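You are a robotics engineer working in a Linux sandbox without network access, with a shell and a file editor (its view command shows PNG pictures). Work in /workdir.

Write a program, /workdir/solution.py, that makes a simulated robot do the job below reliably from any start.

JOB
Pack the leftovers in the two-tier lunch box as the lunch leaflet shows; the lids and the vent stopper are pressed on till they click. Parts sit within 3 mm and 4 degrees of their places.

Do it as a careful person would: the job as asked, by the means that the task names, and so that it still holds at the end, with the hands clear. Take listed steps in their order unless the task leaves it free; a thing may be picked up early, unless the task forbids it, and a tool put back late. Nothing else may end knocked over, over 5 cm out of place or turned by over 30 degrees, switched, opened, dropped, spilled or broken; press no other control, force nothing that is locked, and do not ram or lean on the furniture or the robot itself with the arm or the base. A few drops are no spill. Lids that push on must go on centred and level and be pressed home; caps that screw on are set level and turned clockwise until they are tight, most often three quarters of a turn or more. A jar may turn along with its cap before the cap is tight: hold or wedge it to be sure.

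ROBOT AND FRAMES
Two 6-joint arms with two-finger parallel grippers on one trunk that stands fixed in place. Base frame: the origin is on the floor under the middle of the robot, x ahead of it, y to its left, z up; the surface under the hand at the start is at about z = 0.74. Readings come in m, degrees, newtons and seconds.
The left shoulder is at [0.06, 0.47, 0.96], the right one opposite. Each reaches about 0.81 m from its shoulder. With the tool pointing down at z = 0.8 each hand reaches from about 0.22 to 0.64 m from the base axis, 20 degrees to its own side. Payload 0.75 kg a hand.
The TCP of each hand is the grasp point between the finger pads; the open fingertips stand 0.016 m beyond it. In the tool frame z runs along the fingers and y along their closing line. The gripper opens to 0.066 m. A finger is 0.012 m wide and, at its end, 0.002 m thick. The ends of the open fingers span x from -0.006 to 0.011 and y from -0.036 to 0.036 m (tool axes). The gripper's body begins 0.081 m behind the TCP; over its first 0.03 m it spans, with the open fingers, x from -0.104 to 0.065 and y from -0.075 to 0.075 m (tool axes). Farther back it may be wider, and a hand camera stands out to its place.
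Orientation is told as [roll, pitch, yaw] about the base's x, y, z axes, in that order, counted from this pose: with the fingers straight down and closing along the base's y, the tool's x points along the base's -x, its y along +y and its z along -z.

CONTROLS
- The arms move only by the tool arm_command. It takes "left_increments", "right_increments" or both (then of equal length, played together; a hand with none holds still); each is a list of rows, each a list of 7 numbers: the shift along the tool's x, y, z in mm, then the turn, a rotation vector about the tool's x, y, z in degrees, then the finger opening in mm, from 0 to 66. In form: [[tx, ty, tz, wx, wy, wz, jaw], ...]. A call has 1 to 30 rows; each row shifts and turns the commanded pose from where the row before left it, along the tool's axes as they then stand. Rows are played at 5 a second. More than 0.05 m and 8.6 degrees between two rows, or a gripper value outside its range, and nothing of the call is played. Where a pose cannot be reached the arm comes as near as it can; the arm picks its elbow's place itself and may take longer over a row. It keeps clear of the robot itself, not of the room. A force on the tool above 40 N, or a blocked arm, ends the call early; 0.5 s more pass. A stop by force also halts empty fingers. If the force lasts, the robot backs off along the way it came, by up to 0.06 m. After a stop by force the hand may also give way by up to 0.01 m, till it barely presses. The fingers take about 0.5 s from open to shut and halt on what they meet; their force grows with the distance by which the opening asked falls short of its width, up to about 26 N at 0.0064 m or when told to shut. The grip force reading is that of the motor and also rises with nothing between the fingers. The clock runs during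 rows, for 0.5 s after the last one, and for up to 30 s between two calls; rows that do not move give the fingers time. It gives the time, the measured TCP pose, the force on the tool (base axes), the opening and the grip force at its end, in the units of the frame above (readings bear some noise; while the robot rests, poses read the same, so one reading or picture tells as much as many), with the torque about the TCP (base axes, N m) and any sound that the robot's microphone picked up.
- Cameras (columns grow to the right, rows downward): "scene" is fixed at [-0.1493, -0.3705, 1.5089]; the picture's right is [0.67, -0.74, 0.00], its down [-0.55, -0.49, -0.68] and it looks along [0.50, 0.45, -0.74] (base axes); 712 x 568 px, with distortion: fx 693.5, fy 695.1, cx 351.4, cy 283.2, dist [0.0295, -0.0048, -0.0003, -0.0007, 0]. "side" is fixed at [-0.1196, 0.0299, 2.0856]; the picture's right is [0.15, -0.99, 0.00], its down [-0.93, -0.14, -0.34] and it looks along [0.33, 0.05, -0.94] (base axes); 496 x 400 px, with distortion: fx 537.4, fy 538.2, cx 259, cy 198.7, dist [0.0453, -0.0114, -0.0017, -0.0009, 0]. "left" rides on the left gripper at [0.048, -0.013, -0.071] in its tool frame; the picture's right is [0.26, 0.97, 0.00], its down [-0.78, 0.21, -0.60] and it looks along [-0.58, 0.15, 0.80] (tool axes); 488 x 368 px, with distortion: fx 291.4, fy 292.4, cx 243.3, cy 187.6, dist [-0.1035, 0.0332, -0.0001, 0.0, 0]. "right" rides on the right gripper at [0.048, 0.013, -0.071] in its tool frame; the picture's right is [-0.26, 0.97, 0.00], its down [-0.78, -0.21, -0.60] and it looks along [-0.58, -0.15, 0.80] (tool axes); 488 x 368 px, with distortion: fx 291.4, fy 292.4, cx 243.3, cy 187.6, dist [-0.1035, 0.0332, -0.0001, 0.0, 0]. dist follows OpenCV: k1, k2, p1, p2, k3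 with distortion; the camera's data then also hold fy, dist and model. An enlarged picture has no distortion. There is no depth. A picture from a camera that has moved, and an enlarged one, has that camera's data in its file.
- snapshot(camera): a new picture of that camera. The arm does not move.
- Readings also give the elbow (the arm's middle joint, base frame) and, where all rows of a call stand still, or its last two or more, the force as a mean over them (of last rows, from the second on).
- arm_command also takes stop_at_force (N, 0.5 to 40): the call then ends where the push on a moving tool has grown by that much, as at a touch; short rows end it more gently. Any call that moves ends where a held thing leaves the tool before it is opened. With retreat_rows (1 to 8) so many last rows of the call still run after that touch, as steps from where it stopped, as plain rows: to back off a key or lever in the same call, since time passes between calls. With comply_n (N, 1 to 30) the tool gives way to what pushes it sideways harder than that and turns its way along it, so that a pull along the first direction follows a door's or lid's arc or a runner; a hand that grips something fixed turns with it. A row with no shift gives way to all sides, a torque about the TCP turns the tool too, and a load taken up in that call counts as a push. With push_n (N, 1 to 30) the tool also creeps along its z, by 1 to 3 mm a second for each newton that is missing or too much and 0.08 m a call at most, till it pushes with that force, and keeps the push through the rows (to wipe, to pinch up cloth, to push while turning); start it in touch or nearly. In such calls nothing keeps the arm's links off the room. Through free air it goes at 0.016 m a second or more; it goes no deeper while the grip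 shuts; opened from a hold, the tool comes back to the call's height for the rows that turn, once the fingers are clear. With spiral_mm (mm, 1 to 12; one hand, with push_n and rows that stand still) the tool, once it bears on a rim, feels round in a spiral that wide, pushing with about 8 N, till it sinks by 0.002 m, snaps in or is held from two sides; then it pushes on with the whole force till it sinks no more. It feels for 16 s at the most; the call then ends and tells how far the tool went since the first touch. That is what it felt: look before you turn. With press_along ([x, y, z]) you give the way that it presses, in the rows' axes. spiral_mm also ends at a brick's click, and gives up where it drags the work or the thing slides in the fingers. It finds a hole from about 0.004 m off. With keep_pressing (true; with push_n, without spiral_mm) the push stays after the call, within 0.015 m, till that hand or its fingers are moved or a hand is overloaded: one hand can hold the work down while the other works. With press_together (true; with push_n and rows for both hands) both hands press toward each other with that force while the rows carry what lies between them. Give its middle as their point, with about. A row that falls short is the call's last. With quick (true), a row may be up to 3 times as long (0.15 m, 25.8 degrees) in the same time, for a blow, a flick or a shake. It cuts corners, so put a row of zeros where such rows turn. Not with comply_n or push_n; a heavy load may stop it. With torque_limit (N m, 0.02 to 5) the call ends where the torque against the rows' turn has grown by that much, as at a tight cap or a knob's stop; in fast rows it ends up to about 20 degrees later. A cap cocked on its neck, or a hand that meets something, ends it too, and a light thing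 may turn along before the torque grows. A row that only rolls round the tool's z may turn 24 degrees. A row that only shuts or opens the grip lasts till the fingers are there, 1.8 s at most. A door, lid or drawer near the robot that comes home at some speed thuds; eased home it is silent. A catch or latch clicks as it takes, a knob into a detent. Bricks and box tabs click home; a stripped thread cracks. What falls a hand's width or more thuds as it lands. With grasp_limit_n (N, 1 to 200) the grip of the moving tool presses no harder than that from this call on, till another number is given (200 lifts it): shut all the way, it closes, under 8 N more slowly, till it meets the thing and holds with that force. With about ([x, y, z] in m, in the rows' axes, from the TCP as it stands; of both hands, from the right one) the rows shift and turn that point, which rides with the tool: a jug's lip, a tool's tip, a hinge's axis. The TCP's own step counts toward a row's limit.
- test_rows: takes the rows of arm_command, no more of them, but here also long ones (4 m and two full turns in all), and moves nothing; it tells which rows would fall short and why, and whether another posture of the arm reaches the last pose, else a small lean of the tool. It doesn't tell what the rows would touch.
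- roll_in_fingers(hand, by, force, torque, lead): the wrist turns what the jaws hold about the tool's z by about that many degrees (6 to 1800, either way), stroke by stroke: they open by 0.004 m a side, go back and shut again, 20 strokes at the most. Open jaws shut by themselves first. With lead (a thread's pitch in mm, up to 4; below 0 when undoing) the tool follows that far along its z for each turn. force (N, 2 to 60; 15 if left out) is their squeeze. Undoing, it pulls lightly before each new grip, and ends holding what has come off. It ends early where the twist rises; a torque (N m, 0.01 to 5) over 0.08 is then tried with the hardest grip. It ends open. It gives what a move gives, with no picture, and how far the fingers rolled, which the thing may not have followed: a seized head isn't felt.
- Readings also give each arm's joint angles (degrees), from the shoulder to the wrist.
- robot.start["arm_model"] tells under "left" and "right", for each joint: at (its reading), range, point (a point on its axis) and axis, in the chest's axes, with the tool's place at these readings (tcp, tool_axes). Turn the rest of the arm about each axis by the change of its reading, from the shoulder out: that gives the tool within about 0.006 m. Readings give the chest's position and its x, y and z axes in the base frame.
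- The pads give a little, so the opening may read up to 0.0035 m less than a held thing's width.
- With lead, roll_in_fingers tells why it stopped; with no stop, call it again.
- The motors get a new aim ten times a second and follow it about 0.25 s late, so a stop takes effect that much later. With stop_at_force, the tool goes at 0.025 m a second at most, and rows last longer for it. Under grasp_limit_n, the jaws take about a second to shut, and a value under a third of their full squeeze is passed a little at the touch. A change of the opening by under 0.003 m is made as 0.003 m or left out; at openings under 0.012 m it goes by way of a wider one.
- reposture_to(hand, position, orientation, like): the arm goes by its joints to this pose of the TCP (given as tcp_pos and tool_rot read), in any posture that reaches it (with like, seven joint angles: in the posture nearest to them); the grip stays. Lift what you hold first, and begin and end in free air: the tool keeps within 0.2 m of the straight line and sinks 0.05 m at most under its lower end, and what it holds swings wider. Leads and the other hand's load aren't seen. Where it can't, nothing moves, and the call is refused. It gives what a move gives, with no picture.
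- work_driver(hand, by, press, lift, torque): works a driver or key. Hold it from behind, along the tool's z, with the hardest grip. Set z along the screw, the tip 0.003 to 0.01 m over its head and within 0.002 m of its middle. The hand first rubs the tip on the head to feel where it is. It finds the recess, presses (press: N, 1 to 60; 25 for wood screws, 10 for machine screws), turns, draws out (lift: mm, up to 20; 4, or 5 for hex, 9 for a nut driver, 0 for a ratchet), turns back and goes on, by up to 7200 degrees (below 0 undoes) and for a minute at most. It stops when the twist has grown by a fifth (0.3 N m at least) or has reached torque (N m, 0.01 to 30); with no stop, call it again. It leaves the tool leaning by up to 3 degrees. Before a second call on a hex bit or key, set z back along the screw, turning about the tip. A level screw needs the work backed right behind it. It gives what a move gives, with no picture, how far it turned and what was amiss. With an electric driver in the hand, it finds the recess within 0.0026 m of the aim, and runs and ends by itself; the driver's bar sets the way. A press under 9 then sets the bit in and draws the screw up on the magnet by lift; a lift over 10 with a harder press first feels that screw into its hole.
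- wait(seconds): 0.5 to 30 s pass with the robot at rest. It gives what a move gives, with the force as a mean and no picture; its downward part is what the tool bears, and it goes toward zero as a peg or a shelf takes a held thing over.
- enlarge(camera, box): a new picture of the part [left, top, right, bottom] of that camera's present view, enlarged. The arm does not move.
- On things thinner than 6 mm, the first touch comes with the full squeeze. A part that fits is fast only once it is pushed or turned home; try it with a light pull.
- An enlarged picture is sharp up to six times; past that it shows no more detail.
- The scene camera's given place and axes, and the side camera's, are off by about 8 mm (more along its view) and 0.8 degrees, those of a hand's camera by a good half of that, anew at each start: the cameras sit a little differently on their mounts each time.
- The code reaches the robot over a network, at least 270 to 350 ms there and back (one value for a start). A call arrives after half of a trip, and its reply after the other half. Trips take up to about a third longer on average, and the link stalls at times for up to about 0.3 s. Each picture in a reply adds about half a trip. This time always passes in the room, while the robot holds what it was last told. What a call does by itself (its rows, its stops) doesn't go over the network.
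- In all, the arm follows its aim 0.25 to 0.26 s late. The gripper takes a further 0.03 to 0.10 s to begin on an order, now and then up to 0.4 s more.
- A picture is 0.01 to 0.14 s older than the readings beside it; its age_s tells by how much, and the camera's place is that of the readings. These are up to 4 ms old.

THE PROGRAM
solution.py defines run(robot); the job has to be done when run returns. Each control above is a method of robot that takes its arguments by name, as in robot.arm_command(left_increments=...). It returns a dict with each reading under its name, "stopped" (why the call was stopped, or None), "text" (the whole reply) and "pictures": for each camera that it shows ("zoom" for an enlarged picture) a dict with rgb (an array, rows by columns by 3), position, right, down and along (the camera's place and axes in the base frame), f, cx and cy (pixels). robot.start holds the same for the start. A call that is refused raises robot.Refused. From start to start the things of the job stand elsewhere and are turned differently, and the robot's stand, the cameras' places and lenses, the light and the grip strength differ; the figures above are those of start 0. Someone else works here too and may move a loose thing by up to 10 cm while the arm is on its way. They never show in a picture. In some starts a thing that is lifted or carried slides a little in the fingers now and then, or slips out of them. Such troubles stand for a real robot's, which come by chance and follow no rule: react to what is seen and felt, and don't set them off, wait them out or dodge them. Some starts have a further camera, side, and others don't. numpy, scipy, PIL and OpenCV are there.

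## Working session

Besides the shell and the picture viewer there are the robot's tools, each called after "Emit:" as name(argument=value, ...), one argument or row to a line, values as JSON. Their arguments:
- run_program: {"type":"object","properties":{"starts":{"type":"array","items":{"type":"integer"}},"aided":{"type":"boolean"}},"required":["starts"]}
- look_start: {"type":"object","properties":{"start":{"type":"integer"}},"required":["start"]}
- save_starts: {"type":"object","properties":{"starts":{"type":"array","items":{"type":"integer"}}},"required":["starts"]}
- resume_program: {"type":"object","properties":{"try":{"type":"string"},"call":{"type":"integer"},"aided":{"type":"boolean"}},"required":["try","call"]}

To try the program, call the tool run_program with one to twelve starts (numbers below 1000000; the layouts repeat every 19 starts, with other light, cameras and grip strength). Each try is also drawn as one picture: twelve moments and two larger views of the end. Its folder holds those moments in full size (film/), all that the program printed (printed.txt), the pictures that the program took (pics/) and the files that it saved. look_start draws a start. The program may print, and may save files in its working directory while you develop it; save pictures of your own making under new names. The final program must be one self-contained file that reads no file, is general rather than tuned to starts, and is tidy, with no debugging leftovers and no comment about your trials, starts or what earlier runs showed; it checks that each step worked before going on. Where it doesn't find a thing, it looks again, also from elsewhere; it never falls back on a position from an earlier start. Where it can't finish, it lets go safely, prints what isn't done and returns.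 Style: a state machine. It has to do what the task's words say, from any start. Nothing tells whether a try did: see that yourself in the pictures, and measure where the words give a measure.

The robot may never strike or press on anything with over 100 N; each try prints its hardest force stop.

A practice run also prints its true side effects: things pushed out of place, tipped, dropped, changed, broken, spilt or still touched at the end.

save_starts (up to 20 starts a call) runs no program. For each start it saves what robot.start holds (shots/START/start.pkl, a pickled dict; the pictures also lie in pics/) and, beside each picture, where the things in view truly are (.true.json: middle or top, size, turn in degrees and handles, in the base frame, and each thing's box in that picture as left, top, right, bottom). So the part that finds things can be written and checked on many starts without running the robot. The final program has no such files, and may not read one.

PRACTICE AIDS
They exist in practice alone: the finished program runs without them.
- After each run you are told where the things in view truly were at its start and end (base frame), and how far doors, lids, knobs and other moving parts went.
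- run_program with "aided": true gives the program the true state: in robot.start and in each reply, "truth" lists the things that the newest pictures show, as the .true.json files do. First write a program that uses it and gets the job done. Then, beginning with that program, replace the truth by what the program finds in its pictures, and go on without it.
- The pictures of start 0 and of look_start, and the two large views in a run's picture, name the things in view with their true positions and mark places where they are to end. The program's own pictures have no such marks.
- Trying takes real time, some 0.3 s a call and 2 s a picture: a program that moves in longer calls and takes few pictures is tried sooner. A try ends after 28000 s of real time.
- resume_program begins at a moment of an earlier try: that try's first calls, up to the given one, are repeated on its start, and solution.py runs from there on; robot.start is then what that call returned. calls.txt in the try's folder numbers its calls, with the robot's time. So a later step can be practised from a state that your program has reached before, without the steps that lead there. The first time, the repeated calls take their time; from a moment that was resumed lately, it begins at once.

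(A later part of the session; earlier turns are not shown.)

```bash
cd /workdir && cat src/30_shapes.py src/55_scene.py
```

```text
# ---------------------------------------------------------------- shapes (sizes are given in mm)

def rings(*profile, count=32):
    """Points of a round body from (radius, height) pairs."""
    angles = np.arange(count) * 2 * np.pi / count
    return MM * np.vstack([np.c_[r * np.cos(angles), r * np.sin(angles), np.full(count, z)] for r, z in profile])


def block(length, width, bottom, top, corner=0.1):
    """Points of an upright block with rounded corners."""
    arcs = rings((1000, 0), (1000, 0), count=16) @ turn(UP * np.pi / 16).T
    points = arcs * corner + np.sign(arcs) * (length / 2 - corner, width / 2 - corner, 0)
    points[:, 2] = np.repeat((bottom, top), 16)
    return points * MM


def ball(radius, height):
    angles = np.linspace(-80, 80, 13) * DEG
    return rings(*zip(radius * np.cos(angles), height / 2 * (1 + np.sin(angles))))


def lump(contour, *profile):
    """Points of a body from its contour and (scale, height) pairs."""
    return MM * np.vstack([np.c_[np.multiply(contour, scale), np.full(len(contour), z)] for scale, z in profile])


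def basin(length, width, floor, top, wall):
    """Walls and bottom of an open box. The bottom is set low, since fingers may come near it."""
    return [block(length, width, floor - 6, floor - FLOOR_SLACK / MM),
            *(block(wall, width, 0, top) + (side * (length - wall) / 2 * MM, 0, 0) for side in (1, -1)),
            *(block(length, wall, 0, top) + (0, side * (width - wall) / 2 * MM, 0) for side in (1, -1))]


def finger(gap, side, lengths=(0, 38), play=0.0, across=2):
    """Points across the two faces of a finger in the tool frame, at some lengths behind its tip."""
    return MM * np.array([(x, side * (gap / 2 / MM + y), 16 - h) for h in lengths
                          for x in np.linspace(-1.0 - 0.325 * h, np.interp(h, (0, 54, 64), (9.3, 20.4, 30)), across)
                          for y in (0.083 * h - 0.15, min(0.1 + 0.424 * h, 29) + play)])


@lru_cache(maxsize=32)
def hand_points(gap):
    """Points on the hand in the tool frame, and the room that each of them needs."""
    fingers = np.vstack([finger(gap, side, lengths, 1.2, across) for side in (1, -1)
                         for lengths, across in ((range(0, 20, 2), 2), (range(20, 82, 3), 4))])
    palm = product(np.linspace(-102, 63, 20), np.linspace(-73, 73, 18), (-83,))
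    back = product((-102, -20, 63), (-73, 0, 73), (-125,))
    camera = product((53, 60), np.linspace(-24, 24, 7), (-64,))
    body = np.vstack([np.multiply([*palm, *back, *camera], MM), rings((58, -200), count=8)])
    return np.vstack([fingers, body]), np.r_[np.zeros(len(fingers)), np.full(len(body), 6 * MM)]


FLOOR_SLACK = 4 * MM
TIP = np.array([4.0, 0.0, 16.0]) * MM  # midway between the ends of the fingers, in the tool frame
DIRECTIONS = np.vstack([UP, -UP, rings(*((1000 * np.cos(a), 1000 * np.sin(a)) for a in np.arange(-2, 3) * 30 * DEG),
                                       count=16)])
SLIGHT, MODERATE, STEEP = (0, 10, 20), (0, 10, 20, 28), (0, 10, 20, 28, 36, 44)


class Hold:
    """How a kind of thing is gripped: its width, the squeeze in N, and tool poses in the thing's frame."""

    def __init__(self, width, squeeze, centre, depth, pitches, rolls=(0,), yaws=(0,), lowest=2.0, sway=0.0):
        self.width, self.squeeze, self.grips, self.tolls = width * MM, squeeze, [], []
        self.sway = sway * DEG  # how far it may tilt in the fingers, where that can be seen
        pitches, rolls = (sorted({a * sign for a in angles for sign in (1, -1)}) for angles in (pitches, rolls))
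        for angles in product(yaws, pitches, rolls):
            self.add(centre, depth, tool_rotation(*np.radians(angles)), lowest)

    def add(self, centre, depth, rotation, lowest=2.0, toll=0.0):
        """The fingers end depth beyond the centre, but stay lowest above the underside. A weak grip costs a toll."""
        tips = np.vstack([finger(self.width + 6 * MM, side, (0,)) for side in (1, -1)]) - TIP
        spare = centre[2] - lowest + (tips @ rotation[2]).min() / MM
        reach = UP * min(depth, spare / -rotation[2, 2]) * MM
        self.grips.append(pose(np.multiply(centre, MM) + rotation @ (reach - TIP), rotation))
        self.tolls.append(toll)


class Press:
    """How a part is pressed home: the fingertips, gap apart, bear on its top. It stands proud till it clicks."""

    def __init__(self, top, gap, proud):
        self.gap, self.proud, self.grips = gap * MM, proud * MM, []
        for pitch in (4, -4, 12, -12, 20, -20):
            rotation = tool_rotation(0.0, pitch * DEG)
            corner = TIP - (5 * MM * np.sign(rotation[2, 0]), 0, 0)
            self.grips.append(pose(top * MM * UP - rotation @ corner, rotation))


class Kind:
    """Look and size of one kind of thing. Its frame stands on the middle of its underside."""

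    def __init__(self, name, colour, parts, period=None, roughness=0.1, solids=None, floor=None, hold=None,
                 press=None, lying=False, crest=-1, glossy=False):
        self.name, self.colour, self.hold, self.press = name, colour, hold, press
        self.parts = parts if isinstance(parts, list) else [parts]  # convex bodies that show in its colour
        self.points = np.vstack(self.parts)
        self.period = period  # turn after which it looks the same; None if it is round
        self.roughness = roughness * MM  # how far its outline strays from the model
        self.crest = crest * MM  # height from which on its outline stands out from its shadow
        self.glossy = glossy  # its sides lose their colour when they are seen at a slant
        self.floor = floor and floor * MM  # height at which things stand in it
        self.bodies = solids or self.parts  # convex bodies that make it up
        self.solids = [(points.min(0), points.max(0), (points @ DIRECTIONS.T).max(0)) for points in self.bodies]
        self.bulk = np.vstack(self.bodies)
        self.size = np.r_[2 * np.abs(self.bulk[:, :2]).max(0), self.bulk[:, 2].max()]
        self.middle = UP * self.size[2] / 2
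        self.rests = [np.eye(4)]
        if lying:
            self.rests.append(pose((0, self.size[2] / 2, self.size[1] / 2), turn((np.pi / 2, 0, 0))))
        # Moves that leave it looking the same.
        self.twins = [flat_pose(0, 0, 0, yaw) for yaw in np.arange(0, 2 * np.pi - DEG, period or 15 * DEG)]
        if lying and period:
            self.twins += [twin @ pose(2 * self.middle, turn((np.pi, 0, 0))) for twin in self.twins]

    @cached_property
    def footprint(self):
        """Points on and within its outline as seen from above."""
        hull = cv2.convexHull(self.bulk[:, :2].astype(np.float32))
        grid = product(*(np.linspace(-0.499, 0.499, int(size / (18 * MM)) + 2) * size for size in self.size[:2]))
        points = np.array([*hull[:, 0], *(point for point in grid if cv2.pointPolygonTest(hull, point, False) > 0)])
        return np.c_[points, np.zeros(len(points))]


class Thing:
    def __init__(self, kind, where):
        self.kind, self.pose = kind, where
        self.packed = self.inspected = False

    @property
    def colour(self):
        return IN_THE_BOX.get(self.kind.colour, self.kind.colour) if self.packed else self.kind.colour

    @property
    def middle(self):
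        return apply(self.pose, self.kind.middle)

    @property
    def points(self):
        return apply(self.pose, self.kind.bulk)


# ---------------------------------------------------------------- the things of the job

FIRM, GENTLE = 200, 4
FLANGE = MM * np.array([(x, side * (10 - bevel), z) for bevel, z in ((2, 0), (0, 4.5), (0, 31.5), (2, 36))
                        for x in (57.5, 61.5 - bevel) for side in (1, -1)])
CHICKEN_CONTOUR = [(35.6, 0), (34.2, 7), (27.3, 12.9), (19, 18.3), (6.3, 19.3), (-5.7, 19.4), (-18.3, 18.3),
                   (-27.9, 13.5), (-32.2, 6.7), (-34.2, 0), (-34.2, -7.2), (-30, -14.5), (-19.5, -19.5),
                   (-6.1, -20.8), (6.3, -19.2), (17.4, -16.8), (26.9, -12.8), (34, -7)]
SHEET = MM * np.array([(x, y, z) for x, z in ((0, 4), (148, 261)) for y in (-210, 210)])
SHEET_FOOT = block(195, 420, 0, 3) + (97.5 * MM, 0, 0)

WALL = 2.5
RIM = block(196 - WALL, 130 - WALL, 54, 54, 7 - WALL / 2)  # the middle line of a tier's rim
LOWER_TIER = Kind("lower tier", "teal", block(196, 130, 0, 54, 7), np.pi, 0.3, basin(196, 130, 4, 54, WALL), 4,
                  crest=53)
UPPER_TIER = Kind("upper tier", "cream", block(196, 130, 6, 54, 7), np.pi, 0.3, basin(196, 130, 10, 54, WALL), 10,
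                  Hold(WALL, FIRM, (0, 63.75, 36), 3, SLIGHT, yaws=(0, 180), sway=3), crest=53)
BOX_LID = Kind("lid", "teal", block(196, 130, 9, 12, 2), np.pi, 0.2,
               [block(196, 130, 0, 12), block(70, 22, 12, 30), rings((8.5, 30), (8.5, 36.5))],
               hold=Hold(22, FIRM, (0, 0, 20), 5, SLIGHT, lowest=14.5, sway=2), press=Press(12, 27, 3.5), crest=11)
DIVIDER = Kind("divider", "orange", [block(117, 3, 0.2, 35.8), FLANGE, FLANGE * (-1, 1, 1)], np.pi, 0.3,
               hold=Hold(3, FIRM, (-28, 0, 22), 3, SLIGHT, sway=1), lying=True, glossy=True)
CHICKEN = Kind("chicken piece", "roast", lump(CHICKEN_CONTOUR, (0.75, 0), (1, 7), (1, 14), (0.8, 19), (0.5, 22)),
               2 * np.pi, 0.45, hold=Hold(40, GENTLE, (-2, -0.6, 10.5), 6, SLIGHT, (0, 7, 14, 17, 24), (0, 180)))
SPINACH = Kind("spinach clump", "green", rings((11, 0), (15.3, 4), (17, 9.5), (14.5, 14), (8, 16)), roughness=0.8,
               hold=Hold(33, GENTLE, (0, 0, 8), 5, STEEP, (0, 7), lowest=3))
RICE = Kind("rice ball", "rice", rings((15, 0), (19.8, 6), (20.7, 14), (19.8, 22), (16, 30), (8, 32)), roughness=0.7,
            hold=Hold(42, GENTLE, (0, 0, 17), 4, STEEP, (0, 7)))
POT = Kind("sauce pot", "sauce", rings((17.8, 25.9), (17.8, 26)), solids=[rings((19, 0), (19, 26))],
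           hold=Hold(38, 7, (0, 0, 18), 2, STEEP))
POT_LID = Kind("pot lid", "pink", rings((22.5, 0), (22.5, 11)), hold=Hold(45, 7, (0, 0, 6), 3, MODERATE),
               press=Press(11, 0, 1.2))
SEALED_POT = Kind("closed pot", "pink", rings((22.5, 19), (22.5, 30)), hold=Hold(45, 7, (0, 0, 24.5), 3, STEEP),
                  solids=[*POT.bodies, rings((22.5, 19), (22.5, 30))])
CUP = Kind("fluted cup", "yellow", rings((24.5, 22.9), (24.5, 23)), roughness=0.3, solids=[rings((17.5, 0), (24.5, 23))],
           hold=Hold(49, GENTLE, (0, 0, 21), 6, STEEP))
PLUM = Kind("plum", "purple", ball(15.3, 30), hold=Hold(31, GENTLE, (0, 0, 15), 2, STEEP))
STOPPER = Kind("vent stopper", "orange", [rings((10.5, 7.5), (10.5, 18), (9.5, 19)), rings((3.6, 0), (5, 2), (5, 8))],
               hold=Hold(21, 7, (0, 0, 13), 3, STEEP, lowest=8.5), press=Press(19, 0, 1.3), lying=True)
TRAY = Kind("tray", "plain", block(319, 289, 6, 10, 17), np.pi, 1.0, basin(319, 289, 4, 10, 9), 4)
MAT = Kind("mat", "plain", block(322, 300, 6, 10, 17), np.pi, 1.0, basin(322, 300, 4, 10, 9), 4)
LEAFLET = Kind("leaflet", "plain", [SHEET, SHEET_FOOT], 2 * np.pi, 1.0, [np.vstack([SHEET, SHEET_FOOT])])
DECK = Kind("deck", "black", block(344, 1200, 0, 833))
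COVERS, FIXTURES = (UPPER_TIER, BOX_LID), (TRAY, MAT, LEAFLET, DECK)

# What lies on its side is stood up with the tool leaning one way before and the other way after.
for lean in (38 * DEG, 52 * DEG):
    for side in (1, -1):
        STOPPER.hold.add((0, 0, 13), 3, tool_rotation(0.0, side * lean), 8.5)
        DIVIDER.hold.add((59.4, side * (2.9 + 5.2 * np.cos(lean)), 22), 0, tool_rotation(np.pi / 2, side * lean))

# A plum in its cup can only be pinched above the rim.
for lean in (0, 8, -8, 16, -16):
    PLUM.hold.add((0, 0, 21.3 + 0.04 * abs(lean)), 0, tool_rotation(0.0, lean * DEG), toll=5.0)


# ---------------------------------------------------------------- the scene

INVENTORY = {POT_LID: 2, PLUM: 2, SPINACH: 2, CUP: 2, CHICKEN: 2, LOWER_TIER: 1, BOX_LID: 1, UPPER_TIER: 1, POT: 2,
             RICE: 2, DIVIDER: 2, STOPPER: 1, TRAY: 1, MAT: 1, LEAFLET: 1}
DISTINCT = (POT_LID, PLUM, SPINACH, CUP, CHICKEN, LOWER_TIER, BOX_LID)
NEAR_EDGE = 0.15
MARGINS = {LEAFLET: 6 * MM}


class Scene:
    """What stands on the table, as far as it has been seen."""

    def __init__(self):
        self.things = [Thing(DECK, np.eye(4))]
        self.missing = [kind for kind, count in INVENTORY.items() for _ in range(count)]

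    def all_of(self, *kinds):
        return [thing for thing in self.things if thing.kind in kinds]

    def packed(self):
        return [thing for thing in self.things if thing.packed]

    def in_the_open(self):
        """The things that no tier or lid covers."""
        level = max((thing.pose[2, 3] for thing in self.packed() if thing.kind in COVERS), default=0.0)
        return [thing for thing in self.things if not thing.packed or thing.pose[2, 3] >= level]

    def add_find(self, thing):
        self.missing.remove(thing.kind)
        self.things.append(thing)

    def move_packed(self, change):
        for thing in self.packed():
            thing.pose = change @ thing.pose

    @contextmanager
    def without(self, things):
        self.things[:] = [thing for thing in self.things if thing not in things]
        try:
            yield
        finally:
            self.things.extend(things)

    def under(self, point, own=None):
        """The topmost tray or tier that has a point over its floor, or None."""
        basins = [thing for thing in self.things if thing.kind.floor and thing is not own
                  and np.all(np.abs(apply(inverse(thing.pose), point)[:2]) < thing.kind.size[:2] / 2)
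                  and thing.pose[2, 3] < point[2]]
        return max(basins, key=lambda thing: thing.pose[2, 3], default=None)

    def ground(self, point, own=None):
        basin = self.under(point, own)
        if basin is None:
            return TABLE_Z
        return basin.kind.floor + (TABLE_Z if basin.kind in FIXTURES else basin.pose[2, 3])

    def set_on_ground(self, thing, within=np.inf):
        ground = TABLE_Z if thing.kind in FIXTURES else self.ground(thing.middle, thing)
        height = thing.points[:, 2].min() - ground
        if height < within:
            thing.pose = raised(thing.pose, -height)

    def clearance(self, points, ignore=(), limit=12 * MM):
        """Distance from each point to the nearest thing, up to limit."""
        flat = points.reshape(-1, 3)
        room = np.minimum(flat[:, 2] - TABLE_Z + FLOOR_SLACK, limit)
        columns = flat.T.copy()
        for thing in [thing for thing in self.things if thing not in ignore]:
            corners, margin = thing.points, MARGINS.get(thing.kind, 0.0)
            low, high = corners.min(0) - limit - margin, corners.max(0) + limit + margin
            around = np.flatnonzero(np.all((columns > low[:, None]) & (columns < high[:, None]), 0))
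            local = apply(inverse(thing.pose), flat[around])
            for least, most, offsets in thing.kind.solids if len(around) else ():
                near = np.all((local > least - limit - margin) & (local < most + limit + margin), 1)
                distances = (local[near] @ DIRECTIONS.T - offsets).max(1) - margin
                room[around[near]] = np.minimum(room[around[near]], distances)
        return room.reshape(points.shape[:-1])

    def free(self, outlines, own):
        """Which outlines, lying just over the ground, keep well away from the things and from the rims."""
        if not len(outlines):
            return np.zeros(0, bool)
        from_things = self.clearance(outlines + 20 * MM * UP, [own, *self.all_of(TRAY, MAT)], 22 * MM)
        from_small = self.clearance(outlines + 3 * MM * UP, [own, *self.all_of(TRAY, MAT)], 10 * MM)
        from_rims = self.clearance(outlines - MM * UP, [own], 7 * MM)
        return (from_things.min(1) > 21 * MM) & (from_small.min(1) > 9 * MM) & (from_rims.min(1) > 5 * MM)

    def taken(self, thing):
        """Whether a find is only a part of something that is known already."""
        for other in self.things:
            if other.kind.colour == thing.kind.colour:
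                local = apply(inverse(other.pose), thing.middle)
                if np.all(np.abs(local[:2]) < other.kind.size[:2] / 2 + 3 * MM) and abs(local[2]) < 60 * MM:
                    return True
        return False

    def locate(self, kind, views, middle=TABLE_MIDDLE, radius=TABLE_RADIUS, depth=2):
        """Things of a kind that the views show near middle, and that are not known otherwise; the surest first."""
        finds = []
        for rest in kind.rests:
            lying = tilt_of(rest) > 1
            turns = 8 if lying and not kind.period else 2 if kind.period == 2 * np.pi else 1
            wide = int(np.clip(kind.size[0] / (10 * MM), 8, 24))
            covers = self.all_of(*{MAT: (BOX_LID, UPPER_TIER, DIVIDER), LEAFLET: (TRAY, MAT)}.get(kind, ()))
            for where in patches(views, kind, rest, middle, radius, covers, float(kind is MAT))[:6]:
                if where[0, 3] < NEAR_EDGE or self.taken(Thing(kind, where)):
                    continue
                trials = []
                for yaw in np.arange(turns) * 2 * np.pi / turns:
                    centre = apply(where, kind.middle)
                    thing = Thing(kind, pose(centre, turn(UP * yaw)) @ shifted(where, -centre))
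                    quality, seen = fit(thing, views, leeway(wide, depth, 15), (wide, wide // 2, 4, 3))
                    trials.append((quality * min(1.0, 0.5 + seen) * (0.9 if lying else 1.0), thing))
                finds.append(max(trials, key=lambda trial: trial[0]))
        return sorted(finds, key=lambda find: -find[0])

    def take_stock(self, views, kinds, least=0.5):
        """Adds the things of some kinds that are missing and that the views show."""
        for kind in [kind for kind in dict.fromkeys(kinds) if kind in self.missing]:
            for quality, thing in self.locate(kind, views):
                if quality > least and kind in self.missing and not self.taken(thing):
                    self.add_find(thing)
                    self.set_on_ground(thing)

    def register(self, views, reaches):
        """Adjusts the things and the calibration of the arms to all views together."""
        things = [thing for thing in self.things if thing.kind is not DECK]
        for thing in things:
            self.set_on_ground(thing)
        beliefs = [Belief([thing], leeway(15, 0.5 if self.all_of(TRAY, MAT)[1:] else 2, 10)) for thing in things]
        for reach in reaches:
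            sightings = [Sighting(view, thing, reach) for view in views for thing in things]
            sightings = [s for s in sightings if s.seen > 0.25 and len(s.points) > 0.4 * s.visible]
            adjust(sightings, beliefs, {view.arm for view in views}, max(1.0, reach / 3), 2)
```

```bash
cd /workdir && cat src/20_arm.py; cat dev/j.py dev/a1.py dev/rec.py
```

```text
# ---------------------------------------------------------------- arms

WIDE_OPEN = 66 * MM


class Interrupted(Exception):
    """A move of an arm ended early or fell short, so that its commanded pose is no longer known."""

    def __init__(self, arm):
        super().__init__()
        self.arm = arm


class OutOfReach(Exception):
    """The arm cannot follow a line."""


class Arm:
    """One arm: its kinematics, the errors of its readings and the play of its joints.

    Poses are true poses in the base frame, that is, corrected by the calibration.
    """

    JOINTS = [0, 1, 3, 4, 5, 6]
    LINK_MASSES = (0.8, 0.3, 0.4, 0.15, 0.6)
    LEVERS = np.array([0.5, 0.5, 0.35, 0.2, 0.2, 0.06])
    # A joint rests at its command less the sag, give or take the play. Both grow with its load (per N m).
    SAG = np.radians([[0.0, -1.39, -0.34, 0.0, 0.0, 0.0], [0.0, -0.175, -0.11, -0.5, -0.5, 0.0]])
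    PLAY = np.radians([[0.12, 1.12, 0.46, 0.16, 0.27, 0.16], [0.0, 0.095, 0.06, 0.0, 0.0, 0.0]])
    STIFFNESS = np.array([3.0, 3.1, 6.5, 1.2, 1.5, 1.0]) / DEG  # N m per radian by which a joint is led
    WRIST, SPAN = 0.2, 0.597  # from the wrist to the TCP, and from the shoulder to the wrist at most
    # Spread of the calibration: joint zeros, sag per N m, camera shift, camera turn.
    ERROR_SPREAD = np.r_[[2.5 * DEG] * 6, 0.15 * DEG, 0.2 * DEG, 1.0 * DEG, 1.0 * DEG,
                         3 * MM, 3 * MM, 8 * MM, [0.5 * DEG] * 3]
    LOCAL_SPREAD = np.r_[0.2, 0.2, 0.25, 0.35, 0.35, 0.35, np.zeros(10)] * DEG

    def __init__(self, robot, side):
        self.robot, self.side = robot, side
        start = robot.start
        model = start["arm_model"][side]
        chest = np.array(start["chest position"])
        self.zero = np.radians(model["at"])[self.JOINTS]
        self.limits = np.radians(model["range"])[self.JOINTS]
        self.limits[4, 0] = 5 * DEG  # the wrist is not to flip
        self.points = np.array(model["point"])[self.JOINTS] + chest
        axes = np.array(model["axis"])[self.JOINTS]
        self.axes = axes / np.linalg.norm(axes, axis=1)[:, None]
        self.home = pose(np.array(model["tcp"]) + chest, nearest_rotation(np.array(model["tool_axes"]).T))
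        self.shoulder = self.points[1]
        self.error, self.expected, self.spread = np.zeros(16), np.zeros(16), self.ERROR_SPREAD.copy()
        # What each joint has lately needed beyond its usual lead, moving down (row 0) and up (row 1).
        self.trim = np.zeros((2, 6))
        self.jaw, self.clicked = WIDE_OPEN, False
        self.balance = np.ones(3, np.float32)
        self.take(start)
        self.mount = inverse(self.read) @ camera_pose(start["pictures"][side])
        self.command = self.read
        self.outward = np.sign(self.shoulder[1])
        self.surveyed = self.error
        self.load, self.held = None, None  # the thing in the fingers, and its pose in the tool frame

    # -- kinematics

    def chain(self, q):
        """Tool pose, and a point and the direction of each joint's axis."""
        frame = np.eye(4)
        points, axes = np.empty((6, 3)), np.empty((6, 3))
        for i in range(6):
            points[i] = apply(frame, self.points[i])
            axes[i] = frame[:3, :3] @ self.axes[i]
            spin = turn(self.axes[i] * (q[i] - self.zero[i]))
            frame = frame @ pose(self.points[i] - spin @ self.points[i], spin)
        return frame @ self.home, points, axes

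    def jacobian(self, q):
        tool, points, axes = self.chain(q)
        return tool, np.vstack([np.cross(axes, tool[:3, 3] - points).T, axes.T])

    def solve(self, target, seed):
        """Joint angles near seed for a tool pose, or None where there are none."""
        q = np.array(seed, float)
        for _ in range(40):
            tool, jacobian = self.jacobian(q)
            miss = difference(tool, target)
            if np.abs(miss).max() < 1e-6:
                return q
            step = np.linalg.solve(jacobian.T @ jacobian + 1e-7 * np.eye(6), jacobian.T @ miss)
            q += step * min(1.0, 0.4 / np.abs(step).max())
        return None

    def gravity(self, q):
        """Torque of the arm's weight on the shoulder, elbow, forearm and wrist."""
        tool, points, axes = self.chain(q)
        centres = np.vstack([(points[1:5] + points[2:6]) / 2, apply(tool, (-0.01, 0, -0.11))])
        weights = -9.81 * np.outer(self.LINK_MASSES, UP)
        torque = [np.cross(centres[j - 1:] - points[j], weights[j - 1:]).sum(0) @ axes[j] for j in range(1, 5)]
        return np.array(torque) - (7.0, 3.3, 0.0, 0.0)

    @staticmethod
    def joint_error(error, gravity):
        return error[:6] + np.r_[0.0, error[6:10] * gravity, 0.0]

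    def true_tool(self, q):
        return self.chain(q + self.joint_error(self.error, self.gravity(q)))[0]

    def true_camera(self, q, gravity, error):
        return self.chain(q + self.joint_error(error, gravity))[0] @ self.mount @ small_pose(error[10:])

    def camera_levers(self, q, gravity):
        """How the camera shifts and turns with each part of the calibration."""
        camera, points, axes = self.chain(q + self.joint_error(self.error, gravity))
        camera = camera @ self.mount @ small_pose(self.error[10:])
        joints = np.vstack([np.cross(axes, camera[:3, 3] - points).T, axes.T])
        return np.hstack([joints, joints[:, 1:5] * gravity, np.kron(np.eye(2), camera[:3, :3])])

    def joints_for(self, target, seed):
        """Readings at which the tool truly has the pose target."""
        q = self.solve(target, seed)
        if q is None:
            raise OutOfReach()
        return q - self.joint_error(self.error, self.gravity(q))

    def take(self, reply):
        side = self.side
        self.read = pose(reply[side + "_tcp_pos"], tool_rotation(*np.radians(reply[side + "_tool_rot"])[::-1]))
        angles = np.radians(reply[side + "_joint angles"])[self.JOINTS]
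        solved = self.solve(self.read, angles)
        self.q = solved if solved is not None and np.abs(solved - angles).max() < 2 * DEG else angles
        self.gap = reply[side + "_finger_gap"]
        self.force = np.array(reply[side + "_ft_force"])
        self.clicked |= any(sound in str(reply.get("heard")) for sound in ("snap", "click"))

    @property
    def tool(self):
        return self.true_tool(self.q)

    @property
    def holding(self):
        width = self.load.kind.hold.width
        return max(0.3 * width, width - 8 * MM) < self.gap < width + 6 * MM

    @property
    def load_points(self):
        return apply(self.held, self.load.kind.bulk) if self.load else None

    # -- moving

    def rows_to(self, commands, jaw):
        """Rows that lead through commanded poses, and the pose in which they end."""
        rows, last = [], self.command
        for command in commands:
            step = inverse(last) @ command
            shift, spin = np.round(step[:3, 3] / MM, 1), np.round(rotvec_of(step[:3, :3]) / DEG, 2)
            rows.append([*shift.tolist(), *spin.tolist(), round(float(np.clip(jaw / MM, 0, 66)), 1)])
            last = last @ pose(shift * MM, turn(spin * DEG))
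        return {self.side + "_increments": rows}, last

    def play(self, commands, **options):
        """Plays a list of commanded poses, one row each."""
        for first in range(0, len(commands), 30):
            rows, self.command = self.rows_to(commands[first:first + 30], self.jaw)
            reply = self.robot.arm_command(**rows, **options)
            self.take(reply)
            if reply["stopped"] or "out of reach" in reply["text"]:
                raise Interrupted(self)

    def aim_for(self, q, sense=np.zeros(6)):
        """Commanded joints that take the arm to q, each joint coming up (1), down (-1) or resting (0)."""
        load = np.r_[0.0, self.gravity(q), 0.0]
        sag, play = self.SAG[0] + self.SAG[1] * load, self.PLAY[0] + self.PLAY[1] * load
        return q + sag + sense * play + np.select([sense < 0, sense > 0], self.trim, self.trim.mean(0))

    def follow(self, path, still=0.15 * MM, **options):
        """Moves through joint readings, leading each joint across its play, and slackens at the end."""
        before, aims = self.q, []
        sense = np.zeros(6)
        for q in path:
            moving = np.abs(q - before) * self.LEVERS > still
            sense = np.where(moving, np.sign(q - before), sense)
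            before = np.where(moving, q, before)
            aims.append(self.aim_for(q, sense))
        aims += [aims[-1], aims[-1], self.aim_for(path[-1])]
        commands, last = [], self.command
        for aim in aims:
            command = self.chain(aim)[0]
            gap = difference(last, command)
            parts = int(max(norm(gap[:3]) / 0.048, norm(gap[3:]) / (8.3 * DEG))) + 1
            commands += [blend(last, command, (i + 1) / parts) for i in range(parts)]
            last = command
        self.play(commands, **options)
        led = np.array([sense < 0, sense > 0])
        self.trim = np.clip(self.trim + 0.4 * led * (path[-1] - self.q), -0.35 * DEG, 0.35 * DEG)

    def within_limits(self, q):
        """Whether joint readings keep off the ends of their ranges, or come no nearer to them than they are now."""
        low, high = (self.limits + np.multiply((3, -3), DEG)).T
        return bool(np.all((q > np.minimum(low, self.q - DEG)) & (q < np.maximum(high, self.q + DEG))))

    def within_reach(self, target):
        """A pose, drawn in toward the shoulder if it lies too far out."""
        wrist = apply(target, -self.WRIST * UP) - self.shoulder
        share = np.sqrt(max(self.SPAN ** 2 - wrist[2] ** 2, 0.01)) / norm(wrist[:2])
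        return shifted(target, min(0.0, share - 1) * wrist * (1, 1, 0))

    def stretch(self, start, target, q, step):
        """Joint readings along a straight line."""
        gap = difference(start, target)
        count = int(max(norm(gap[:3]) / step, norm(gap[3:]) / (7.5 * DEG))) + 1
        path = []
        for share in np.arange(1, count + 1) / count:
            q = self.joints_for(self.within_reach(blend(start, target, share)), q)
            if not self.within_limits(q):
                raise OutOfReach()
            path.append(q)
        return path

    def line(self, targets, step):
        """Joint readings through targets; turns the long way round where the wrist needs it."""
        path, here = [self.q], self.tool
        for target in targets:
            try:
                path += self.stretch(here, target, path[-1], step)
            except OutOfReach:
                middle = blend(here, target, 0.5)
                middle[:3, :3] = turn(UP * np.pi) @ middle[:3, :3]
                path += self.stretch(here, middle, path[-1], step)
                path += self.stretch(middle, target, path[-1], step)
            here = target
        if norm((path[-1] - path[-2]) * self.LEVERS) > 8 * MM:
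            path.insert(-1, 0.25 * path[-2] + 0.75 * path[-1])
        return path[1:]

    def allows(self, path, opening):
        """Whether the robot says that the arm gets to the end of a path."""
        path = path[::-(len(path) // 8 + 1)][::-1]
        rows, _ = self.rows_to([self.chain(self.aim_for(q))[0] for q in path], opening)
        return f"{len(path)} (row" not in self.robot.test_rows(**rows)["text"]

    def move(self, *targets, step=30 * MM, **options):
        self.trim *= 0.6
        self.follow(self.line(targets, step), **options)

    def settle(self, target, tolerance=0.6 * MM, tries=5):
        """Corrects what friction has left of the error; returns the rest of it."""
        goal = self.joints_for(target, self.q)
        for attempt in range(tries + 1):
            miss = difference(self.tool, target)
            size = max(norm(miss[:2]), 0.7 * abs(miss[2]), 0.06 * norm(miss[3:]))
            if size < tolerance * (1 + 0.15 * attempt) or attempt == tries:
                return size
            self.follow([goal], still=0.6 * tolerance)

    def push(self, q, forces):
        """Presses straight down from the posture q with one force after the other, by leading each joint."""
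        lead = -self.jacobian(q)[1][2] / self.STIFFNESS
        self.play([self.chain(self.aim_for(q) + lead * force)[0] for force in forces])

    def reposture(self, target):
        """Moves by the joints; this also makes the commanded pose known again."""
        q = self.joints_for(target, self.q)
        command = self.chain(self.aim_for(q))[0]
        position, angles = np.round(command[:3, 3], 4), np.round(angles_of(command[:3, :3]), 1)
        self.take(self.robot.reposture_to(hand=self.side, position=position.tolist(), orientation=angles.tolist(),
                                          like=np.insert(q / DEG, 2, 0.0).tolist()))
        self.command = pose(position, tool_rotation(*np.radians(angles)[::-1]))

    def regain(self, rise):
        """Goes straight up after a move that was cut short, and takes up the commanded pose again."""
        self.command = self.read
        with suppress(Interrupted):
            self.play([raised(self.read, rise * share) for share in np.arange(1, 7) / 6])
        self.reposture(self.tool)

    def fingers(self, opening, rows=2, **options):
        self.jaw = opening
        self.play([self.command] * rows, **options)


def camera_pose(picture):
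    axes = np.column_stack([picture["right"], picture["down"], picture["along"]])
    return pose(picture["position"], nearest_rotation(axes))
import os, traceback
os.makedirs('ov',exist_ok=True)
KN={'lower lunch box tier':LOWER_TIER,'upper lunch box tier':UPPER_TIER,'divider':DIVIDER,'leftover chicken piece':CHICKEN,'leftover spinach clump':SPINACH,'rice ball':RICE,'sauce pot':POT,'fluted cup':CUP,'small plum':PLUM}
KINDS={k.name:k for k in [*INVENTORY,DECK,SEALED_POT]}
def fmt(d): return '(%.1f %.1f %.1f|%.1f %.1f %.1f)'%(*(d[:3]*1e3),*(d[3:]/DEG))
def overlay(v,things,name,scale=1.5):
    im=(v.rgb[:,:,::-1]**.8*255).astype(np.uint8).copy(); scale*=488/im.shape[1]
    im=cv2.resize(im,None,fx=scale,fy=scale,interpolation=cv2.INTER_CUBIC)
    for t in things:
        if t.kind in (DECK,LEAFLET): continue
        for p in outline(v,t,6/scale*1.5)[1]:
            if abs(p).max()<2000: cv2.circle(im,tuple(int(round(x)) for x in ((p+.5)*scale-.5)*8),7,(0,0,255) if t is not v.arm.load else (255,0,0),-1,cv2.LINE_AA,3)
    cv2.putText(im,name,(3,14),0,.5,(0,0,0),3); cv2.putText(im,name,(3,14),0,.5,(255,255,255),1)
    cv2.imwrite('ov/%s.jpg'%name.split()[0],im,[1,88])
def wrapm(cls,name,after,before=None):
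    old=getattr(cls,name)
    def new(*a,**k):
        if before: before(*a,**k)
        r=old(*a,**k)
        if after: after(r,*a,**k)
        return r
    new.__name__=name
    setattr(cls,name,new)
J=[None]
def plain(t): return (t.kind.name,t.pose.copy(),t.packed,False,t.inspected)
def arm_data(a): return {k:np.copy(getattr(a,k)) for k in ('error','surveyed','expected','spread','trim','command','jaw','balance','mount','q','gap')}
def before_begin(eyes,arm,doubts,error=None):
    job=J[0]; T=eyes.scene.things
    job.robot.series.append(dict(state=job.state_name,step=len(STEPS)-len(job.todo),n=job.robot.n,side=arm.side,arm=arm_data(arm),things=[plain(t) for t in T],doubts={T.index(t):d for t,d in doubts.items() if t in T},error=error,
        thing=T.index(job.thing) if job.thing in T else None,box=T.index(job.box) if job.box in T else None,far=job.far_row,load=arm.load and (arm.load.kind.name,arm.held.copy()),looks=[]))
wrapm(Eyes,'begin',None,before_begin)
def after_look(r,eyes,part=WHOLE):
    arm=eyes.arm; v=eyes.views[-1]; n=eyes.robot.n; job=J[0]
    job.robot.series[-1]['looks'].append(dict(n=n,pic=eyes.robot.pics,q=arm.q.copy(),gap=arm.gap,truth=eyes.robot.log[-1][2].get('truth')))
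    overlay(v,eyes.scene.in_the_open()+([arm.load] if arm.load else []),'%04d %s %s'%(n,job.state_name,job.thing.kind.name if job.thing else ''))
    d=difference(arm.chain(v.q+arm.joint_error(arm.surveyed,v.load))[0],arm.true_tool(v.q))
    S=[Sighting(v,t,3) for t in eyes.scene.in_the_open() if t.kind not in FIXTURES]; S=[s for s in S if s.visible>10]
    mine=[s for s in S if s.thing is job.thing or s.thing is job.box or s.agreeing()<.5*s.visible]
    dbg('  look',n,'cal',fmt(d),'box',fmt(eyes.beliefs[-1].offset),' '.join('%s:%d/%d'%(s.thing.kind.name[:3],s.agreeing(),s.visible) for s in mine),'+%d'%(len(S)-len(mine)))
wrapm(Eyes,'look',after_look)
def rel(job,t=None):
    r=inverse(job.box.pose)@(t or job.thing).pose; return '%s yaw %.1f'%(np.round(r[:3,3]*1e3,1),wrap(yaw_of(r),np.pi/2)/DEG if (t or job.thing).kind.period else 0)
def after_load(r,eyes,view):
    a=view.arm; dbg('  load q%.2f seen%.2f'%r,fmt(difference(inverse(J[0].leg.grip),a.held)),'gap %.1f'%(a.gap*1e3))
wrapm(Eyes,'fit_load',after_load)
wrapm(Eyes,'misses',lambda r,eyes,t: r and dbg('  MISSES',t.kind.name,'%.2f %.2f'%agreement([Sighting(eyes.views[-1],t,3)]),t.middle*1e3,[u['centre'] for u in eyes.robot.truth or [] if KN.get(u['name']) is t.kind]))
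wrapm(Arm,'push',lambda r,arm,q,forces: dbg('  push',arm.robot.n,'%.0f'%forces[-1],fmt(difference(arm.true_tool(q),arm.tool)),'z %.1f'%(arm.tool[2,3]*1e3),'F',arm.force))
wrapm(Arm,'settle',lambda r,arm,target,*a,**k: dbg('  settle',arm.robot.n,fmt(difference(target,arm.tool)),'F',arm.force))
wrapm(Job,'lower',lambda r,job,tool,entry: dbg('  lower' if r else '  JAM',job.robot.n,'entry %.0f'%(entry*1e3),fmt(difference(tool,job.arm.tool)),'F',job.arm.force))
wrapm(Job,'setback',lambda r,job,remedy: dbg('  SETBACK',job.setbacks,job.state_name,job.todo and job.step.kind.name,'->',r.__name__,'call',job.robot.n))
def after_take(r,arm,reply):
    if reply.get('stopped'): dbg('  STOPPED',reply['stopped'])
    if reply.get('heard'): dbg('  HEARD',arm.robot.n,reply['heard'])
wrapm(Arm,'take',after_take)
def truth_rel(job,t=None):
    tr=job.robot.truth or []; t=t or job.thing
    for b in tr:
        if KN.get(b['name']) in (LOWER_TIER,UPPER_TIER): job.true_box[KN[b['name']]]=b
    b=job.true_box.get(LOWER_TIER if job.box.kind is LOWER_TIER else UPPER_TIER); kind=POT if t.kind is SEALED_POT else t.kind
    c=[u for u in tr if KN.get(u['name']) is kind]
    if not b or not c: return ''
    u=min(c,key=lambda u:norm(np.array(u['centre'])-t.middle)); B=flat_pose(*b['centre'][:2],b['centre'][2]-.027,b['yaw']*DEG)
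    if B[:3,0]@job.box.pose[:3,0]<0: B=B@flat_pose(0,0,0,np.pi)
    return 'TRUE %s yaw %.0f tilt %s'%(np.round(apply(inverse(B),[*u['centre'][:2],u['centre'][2]-kind.size[2]/2])*1e3,1),wrap(u['yaw']*DEG-yaw_of(B),np.pi/2)/DEG if kind.period else 0,u['tilt'])
def state_hook(name):
    old=getattr(Job,name)
    def new(job):
        job.state_name=name; c0=_time.process_time()
        if name=='choose':
            T=job.scene.things
            if job.box and not job.setbacks: job.robot.saves.append(dict(n=job.robot.n,step=len(STEPS)-len(job.todo),things=[plain(t) for t in T],missing=[k.name for k in job.scene.missing],arms=[arm_data(a) for a in job.arms],box=T.index(job.box),far=job.far_row))
        elif name!='audit': dbg('>',name,job.step.kind.name if job.todo else '','call',job.robot.n,'t=%.0f'%(_time.time()-job.robot.t0))
        if name=='tick_off': dbg('  RESULT',job.thing.kind.name,rel(job),truth_rel(job),'corr',job.corrections,'setb',job.setbacks)
        try: nxt=old(job)
        except (Interrupted,OutOfReach,job.robot.Refused) as e: dbg('  EXC',type(e).__name__,e,[f.name for f in traceback.extract_tb(e.__traceback__) if f.name!='new']); raise
        if name=='audit' and nxt.__name__!='choose': dbg('  AUDIT',job.thing.kind.name,rel(job),truth_rel(job),nxt.__name__)
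        if name=='survey': dbg('  missing',[k.name for k in job.scene.missing])
        if name=='plan' and job.leg: l=job.leg; tool=job.destination()@l.grip; dbg('  leg',l.arm.side,'last' if l.last else 'relay','cost %.1f'%l.cost,'pick',angles_of((job.thing.pose@l.twin@l.grip)[:3,:3]),'place',tool[:3,3]*1e3,angles_of(tool[:3,:3]),'open %.0f'%(l.opening*1e3),'cpu %.1f'%(_time.process_time()-c0))
        if name=='grasp': dbg('  gap %.1f'%(job.leg.arm.gap*1e3),job.leg.arm.load and fmt(difference(inverse(job.leg.grip),job.leg.arm.held)))
        if name=='check' and nxt.__name__!='tick_off': dbg('  OFF',job.thing.kind.name,rel(job),truth_rel(job))
        if name=='check': dbg('  others',*('%s %s %s;'%(t.kind.name[:3],rel(job,t)[:-8],truth_rel(job,t)[5:-12]) for t in job.contents() if norm((inverse(job.box.pose)@t.pose)[:2,3])>.02 and norm(np.abs((inverse(job.box.pose)@t.pose)[:2,3])-(.051,.031))>.002))
        return nxt
    new.__name__=name; setattr(Job,name,new)
for _n in 'survey sweep search find_box claim_box choose plan preview approach grasp carry set_down release press check tick_off audit recover dropped put_back let_go finish report'.split():
    if hasattr(Job,_n): state_hook(_n)
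def new_job(robot):
    job=J[0]=Job(robot); job.true_box={}; return job
def exp(robot):
    new_job(robot).run()
import pickle, time as _time
LIMITS=[2600,4200]
class Recorder:
    def __init__(s,robot):
        s._r=robot; s.start=robot.start; s.Refused=robot.Refused; s.log=[]; s.n=0; s.pics=0; s.truth=robot.start.get('truth'); s.t0=_time.time(); s.series=[]; s.saves=[]
    def __getattr__(s,name):
        def call(**k):
            if s.n>LIMITS[0] or _time.time()-s.t0>LIMITS[1]: raise SystemError('dev cap')
            try: r=getattr(s._r,name)(**k)
            except s.Refused as e: dbg('  REFUSED',name,e); raise
            s.n+=1; s.pics+=bool(r.get('pictures'))
            if r.get('truth'): s.truth=r['truth']
            s.log.append((name,k,{a:b for a,b in r.items() if a!='pictures'},bool(r.get('pictures'))))
            return r
        return call
    def save(s): pickle.dump((s.start,s.log),open('log.pkl','wb')); pickle.dump(s.series,open('series.pkl','wb')); pickle.dump(s.saves,open('saves.pkl','wb'))
LOGF=open('dev.txt','w')
def dbg(*a):
    print(*a,file=LOGF,flush=True)
np.set_printoptions(precision=2,suppress=True,linewidth=220)
def run(robot):
    robot=Recorder(robot)
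    try: exp(robot)
    finally: robot.save()
```

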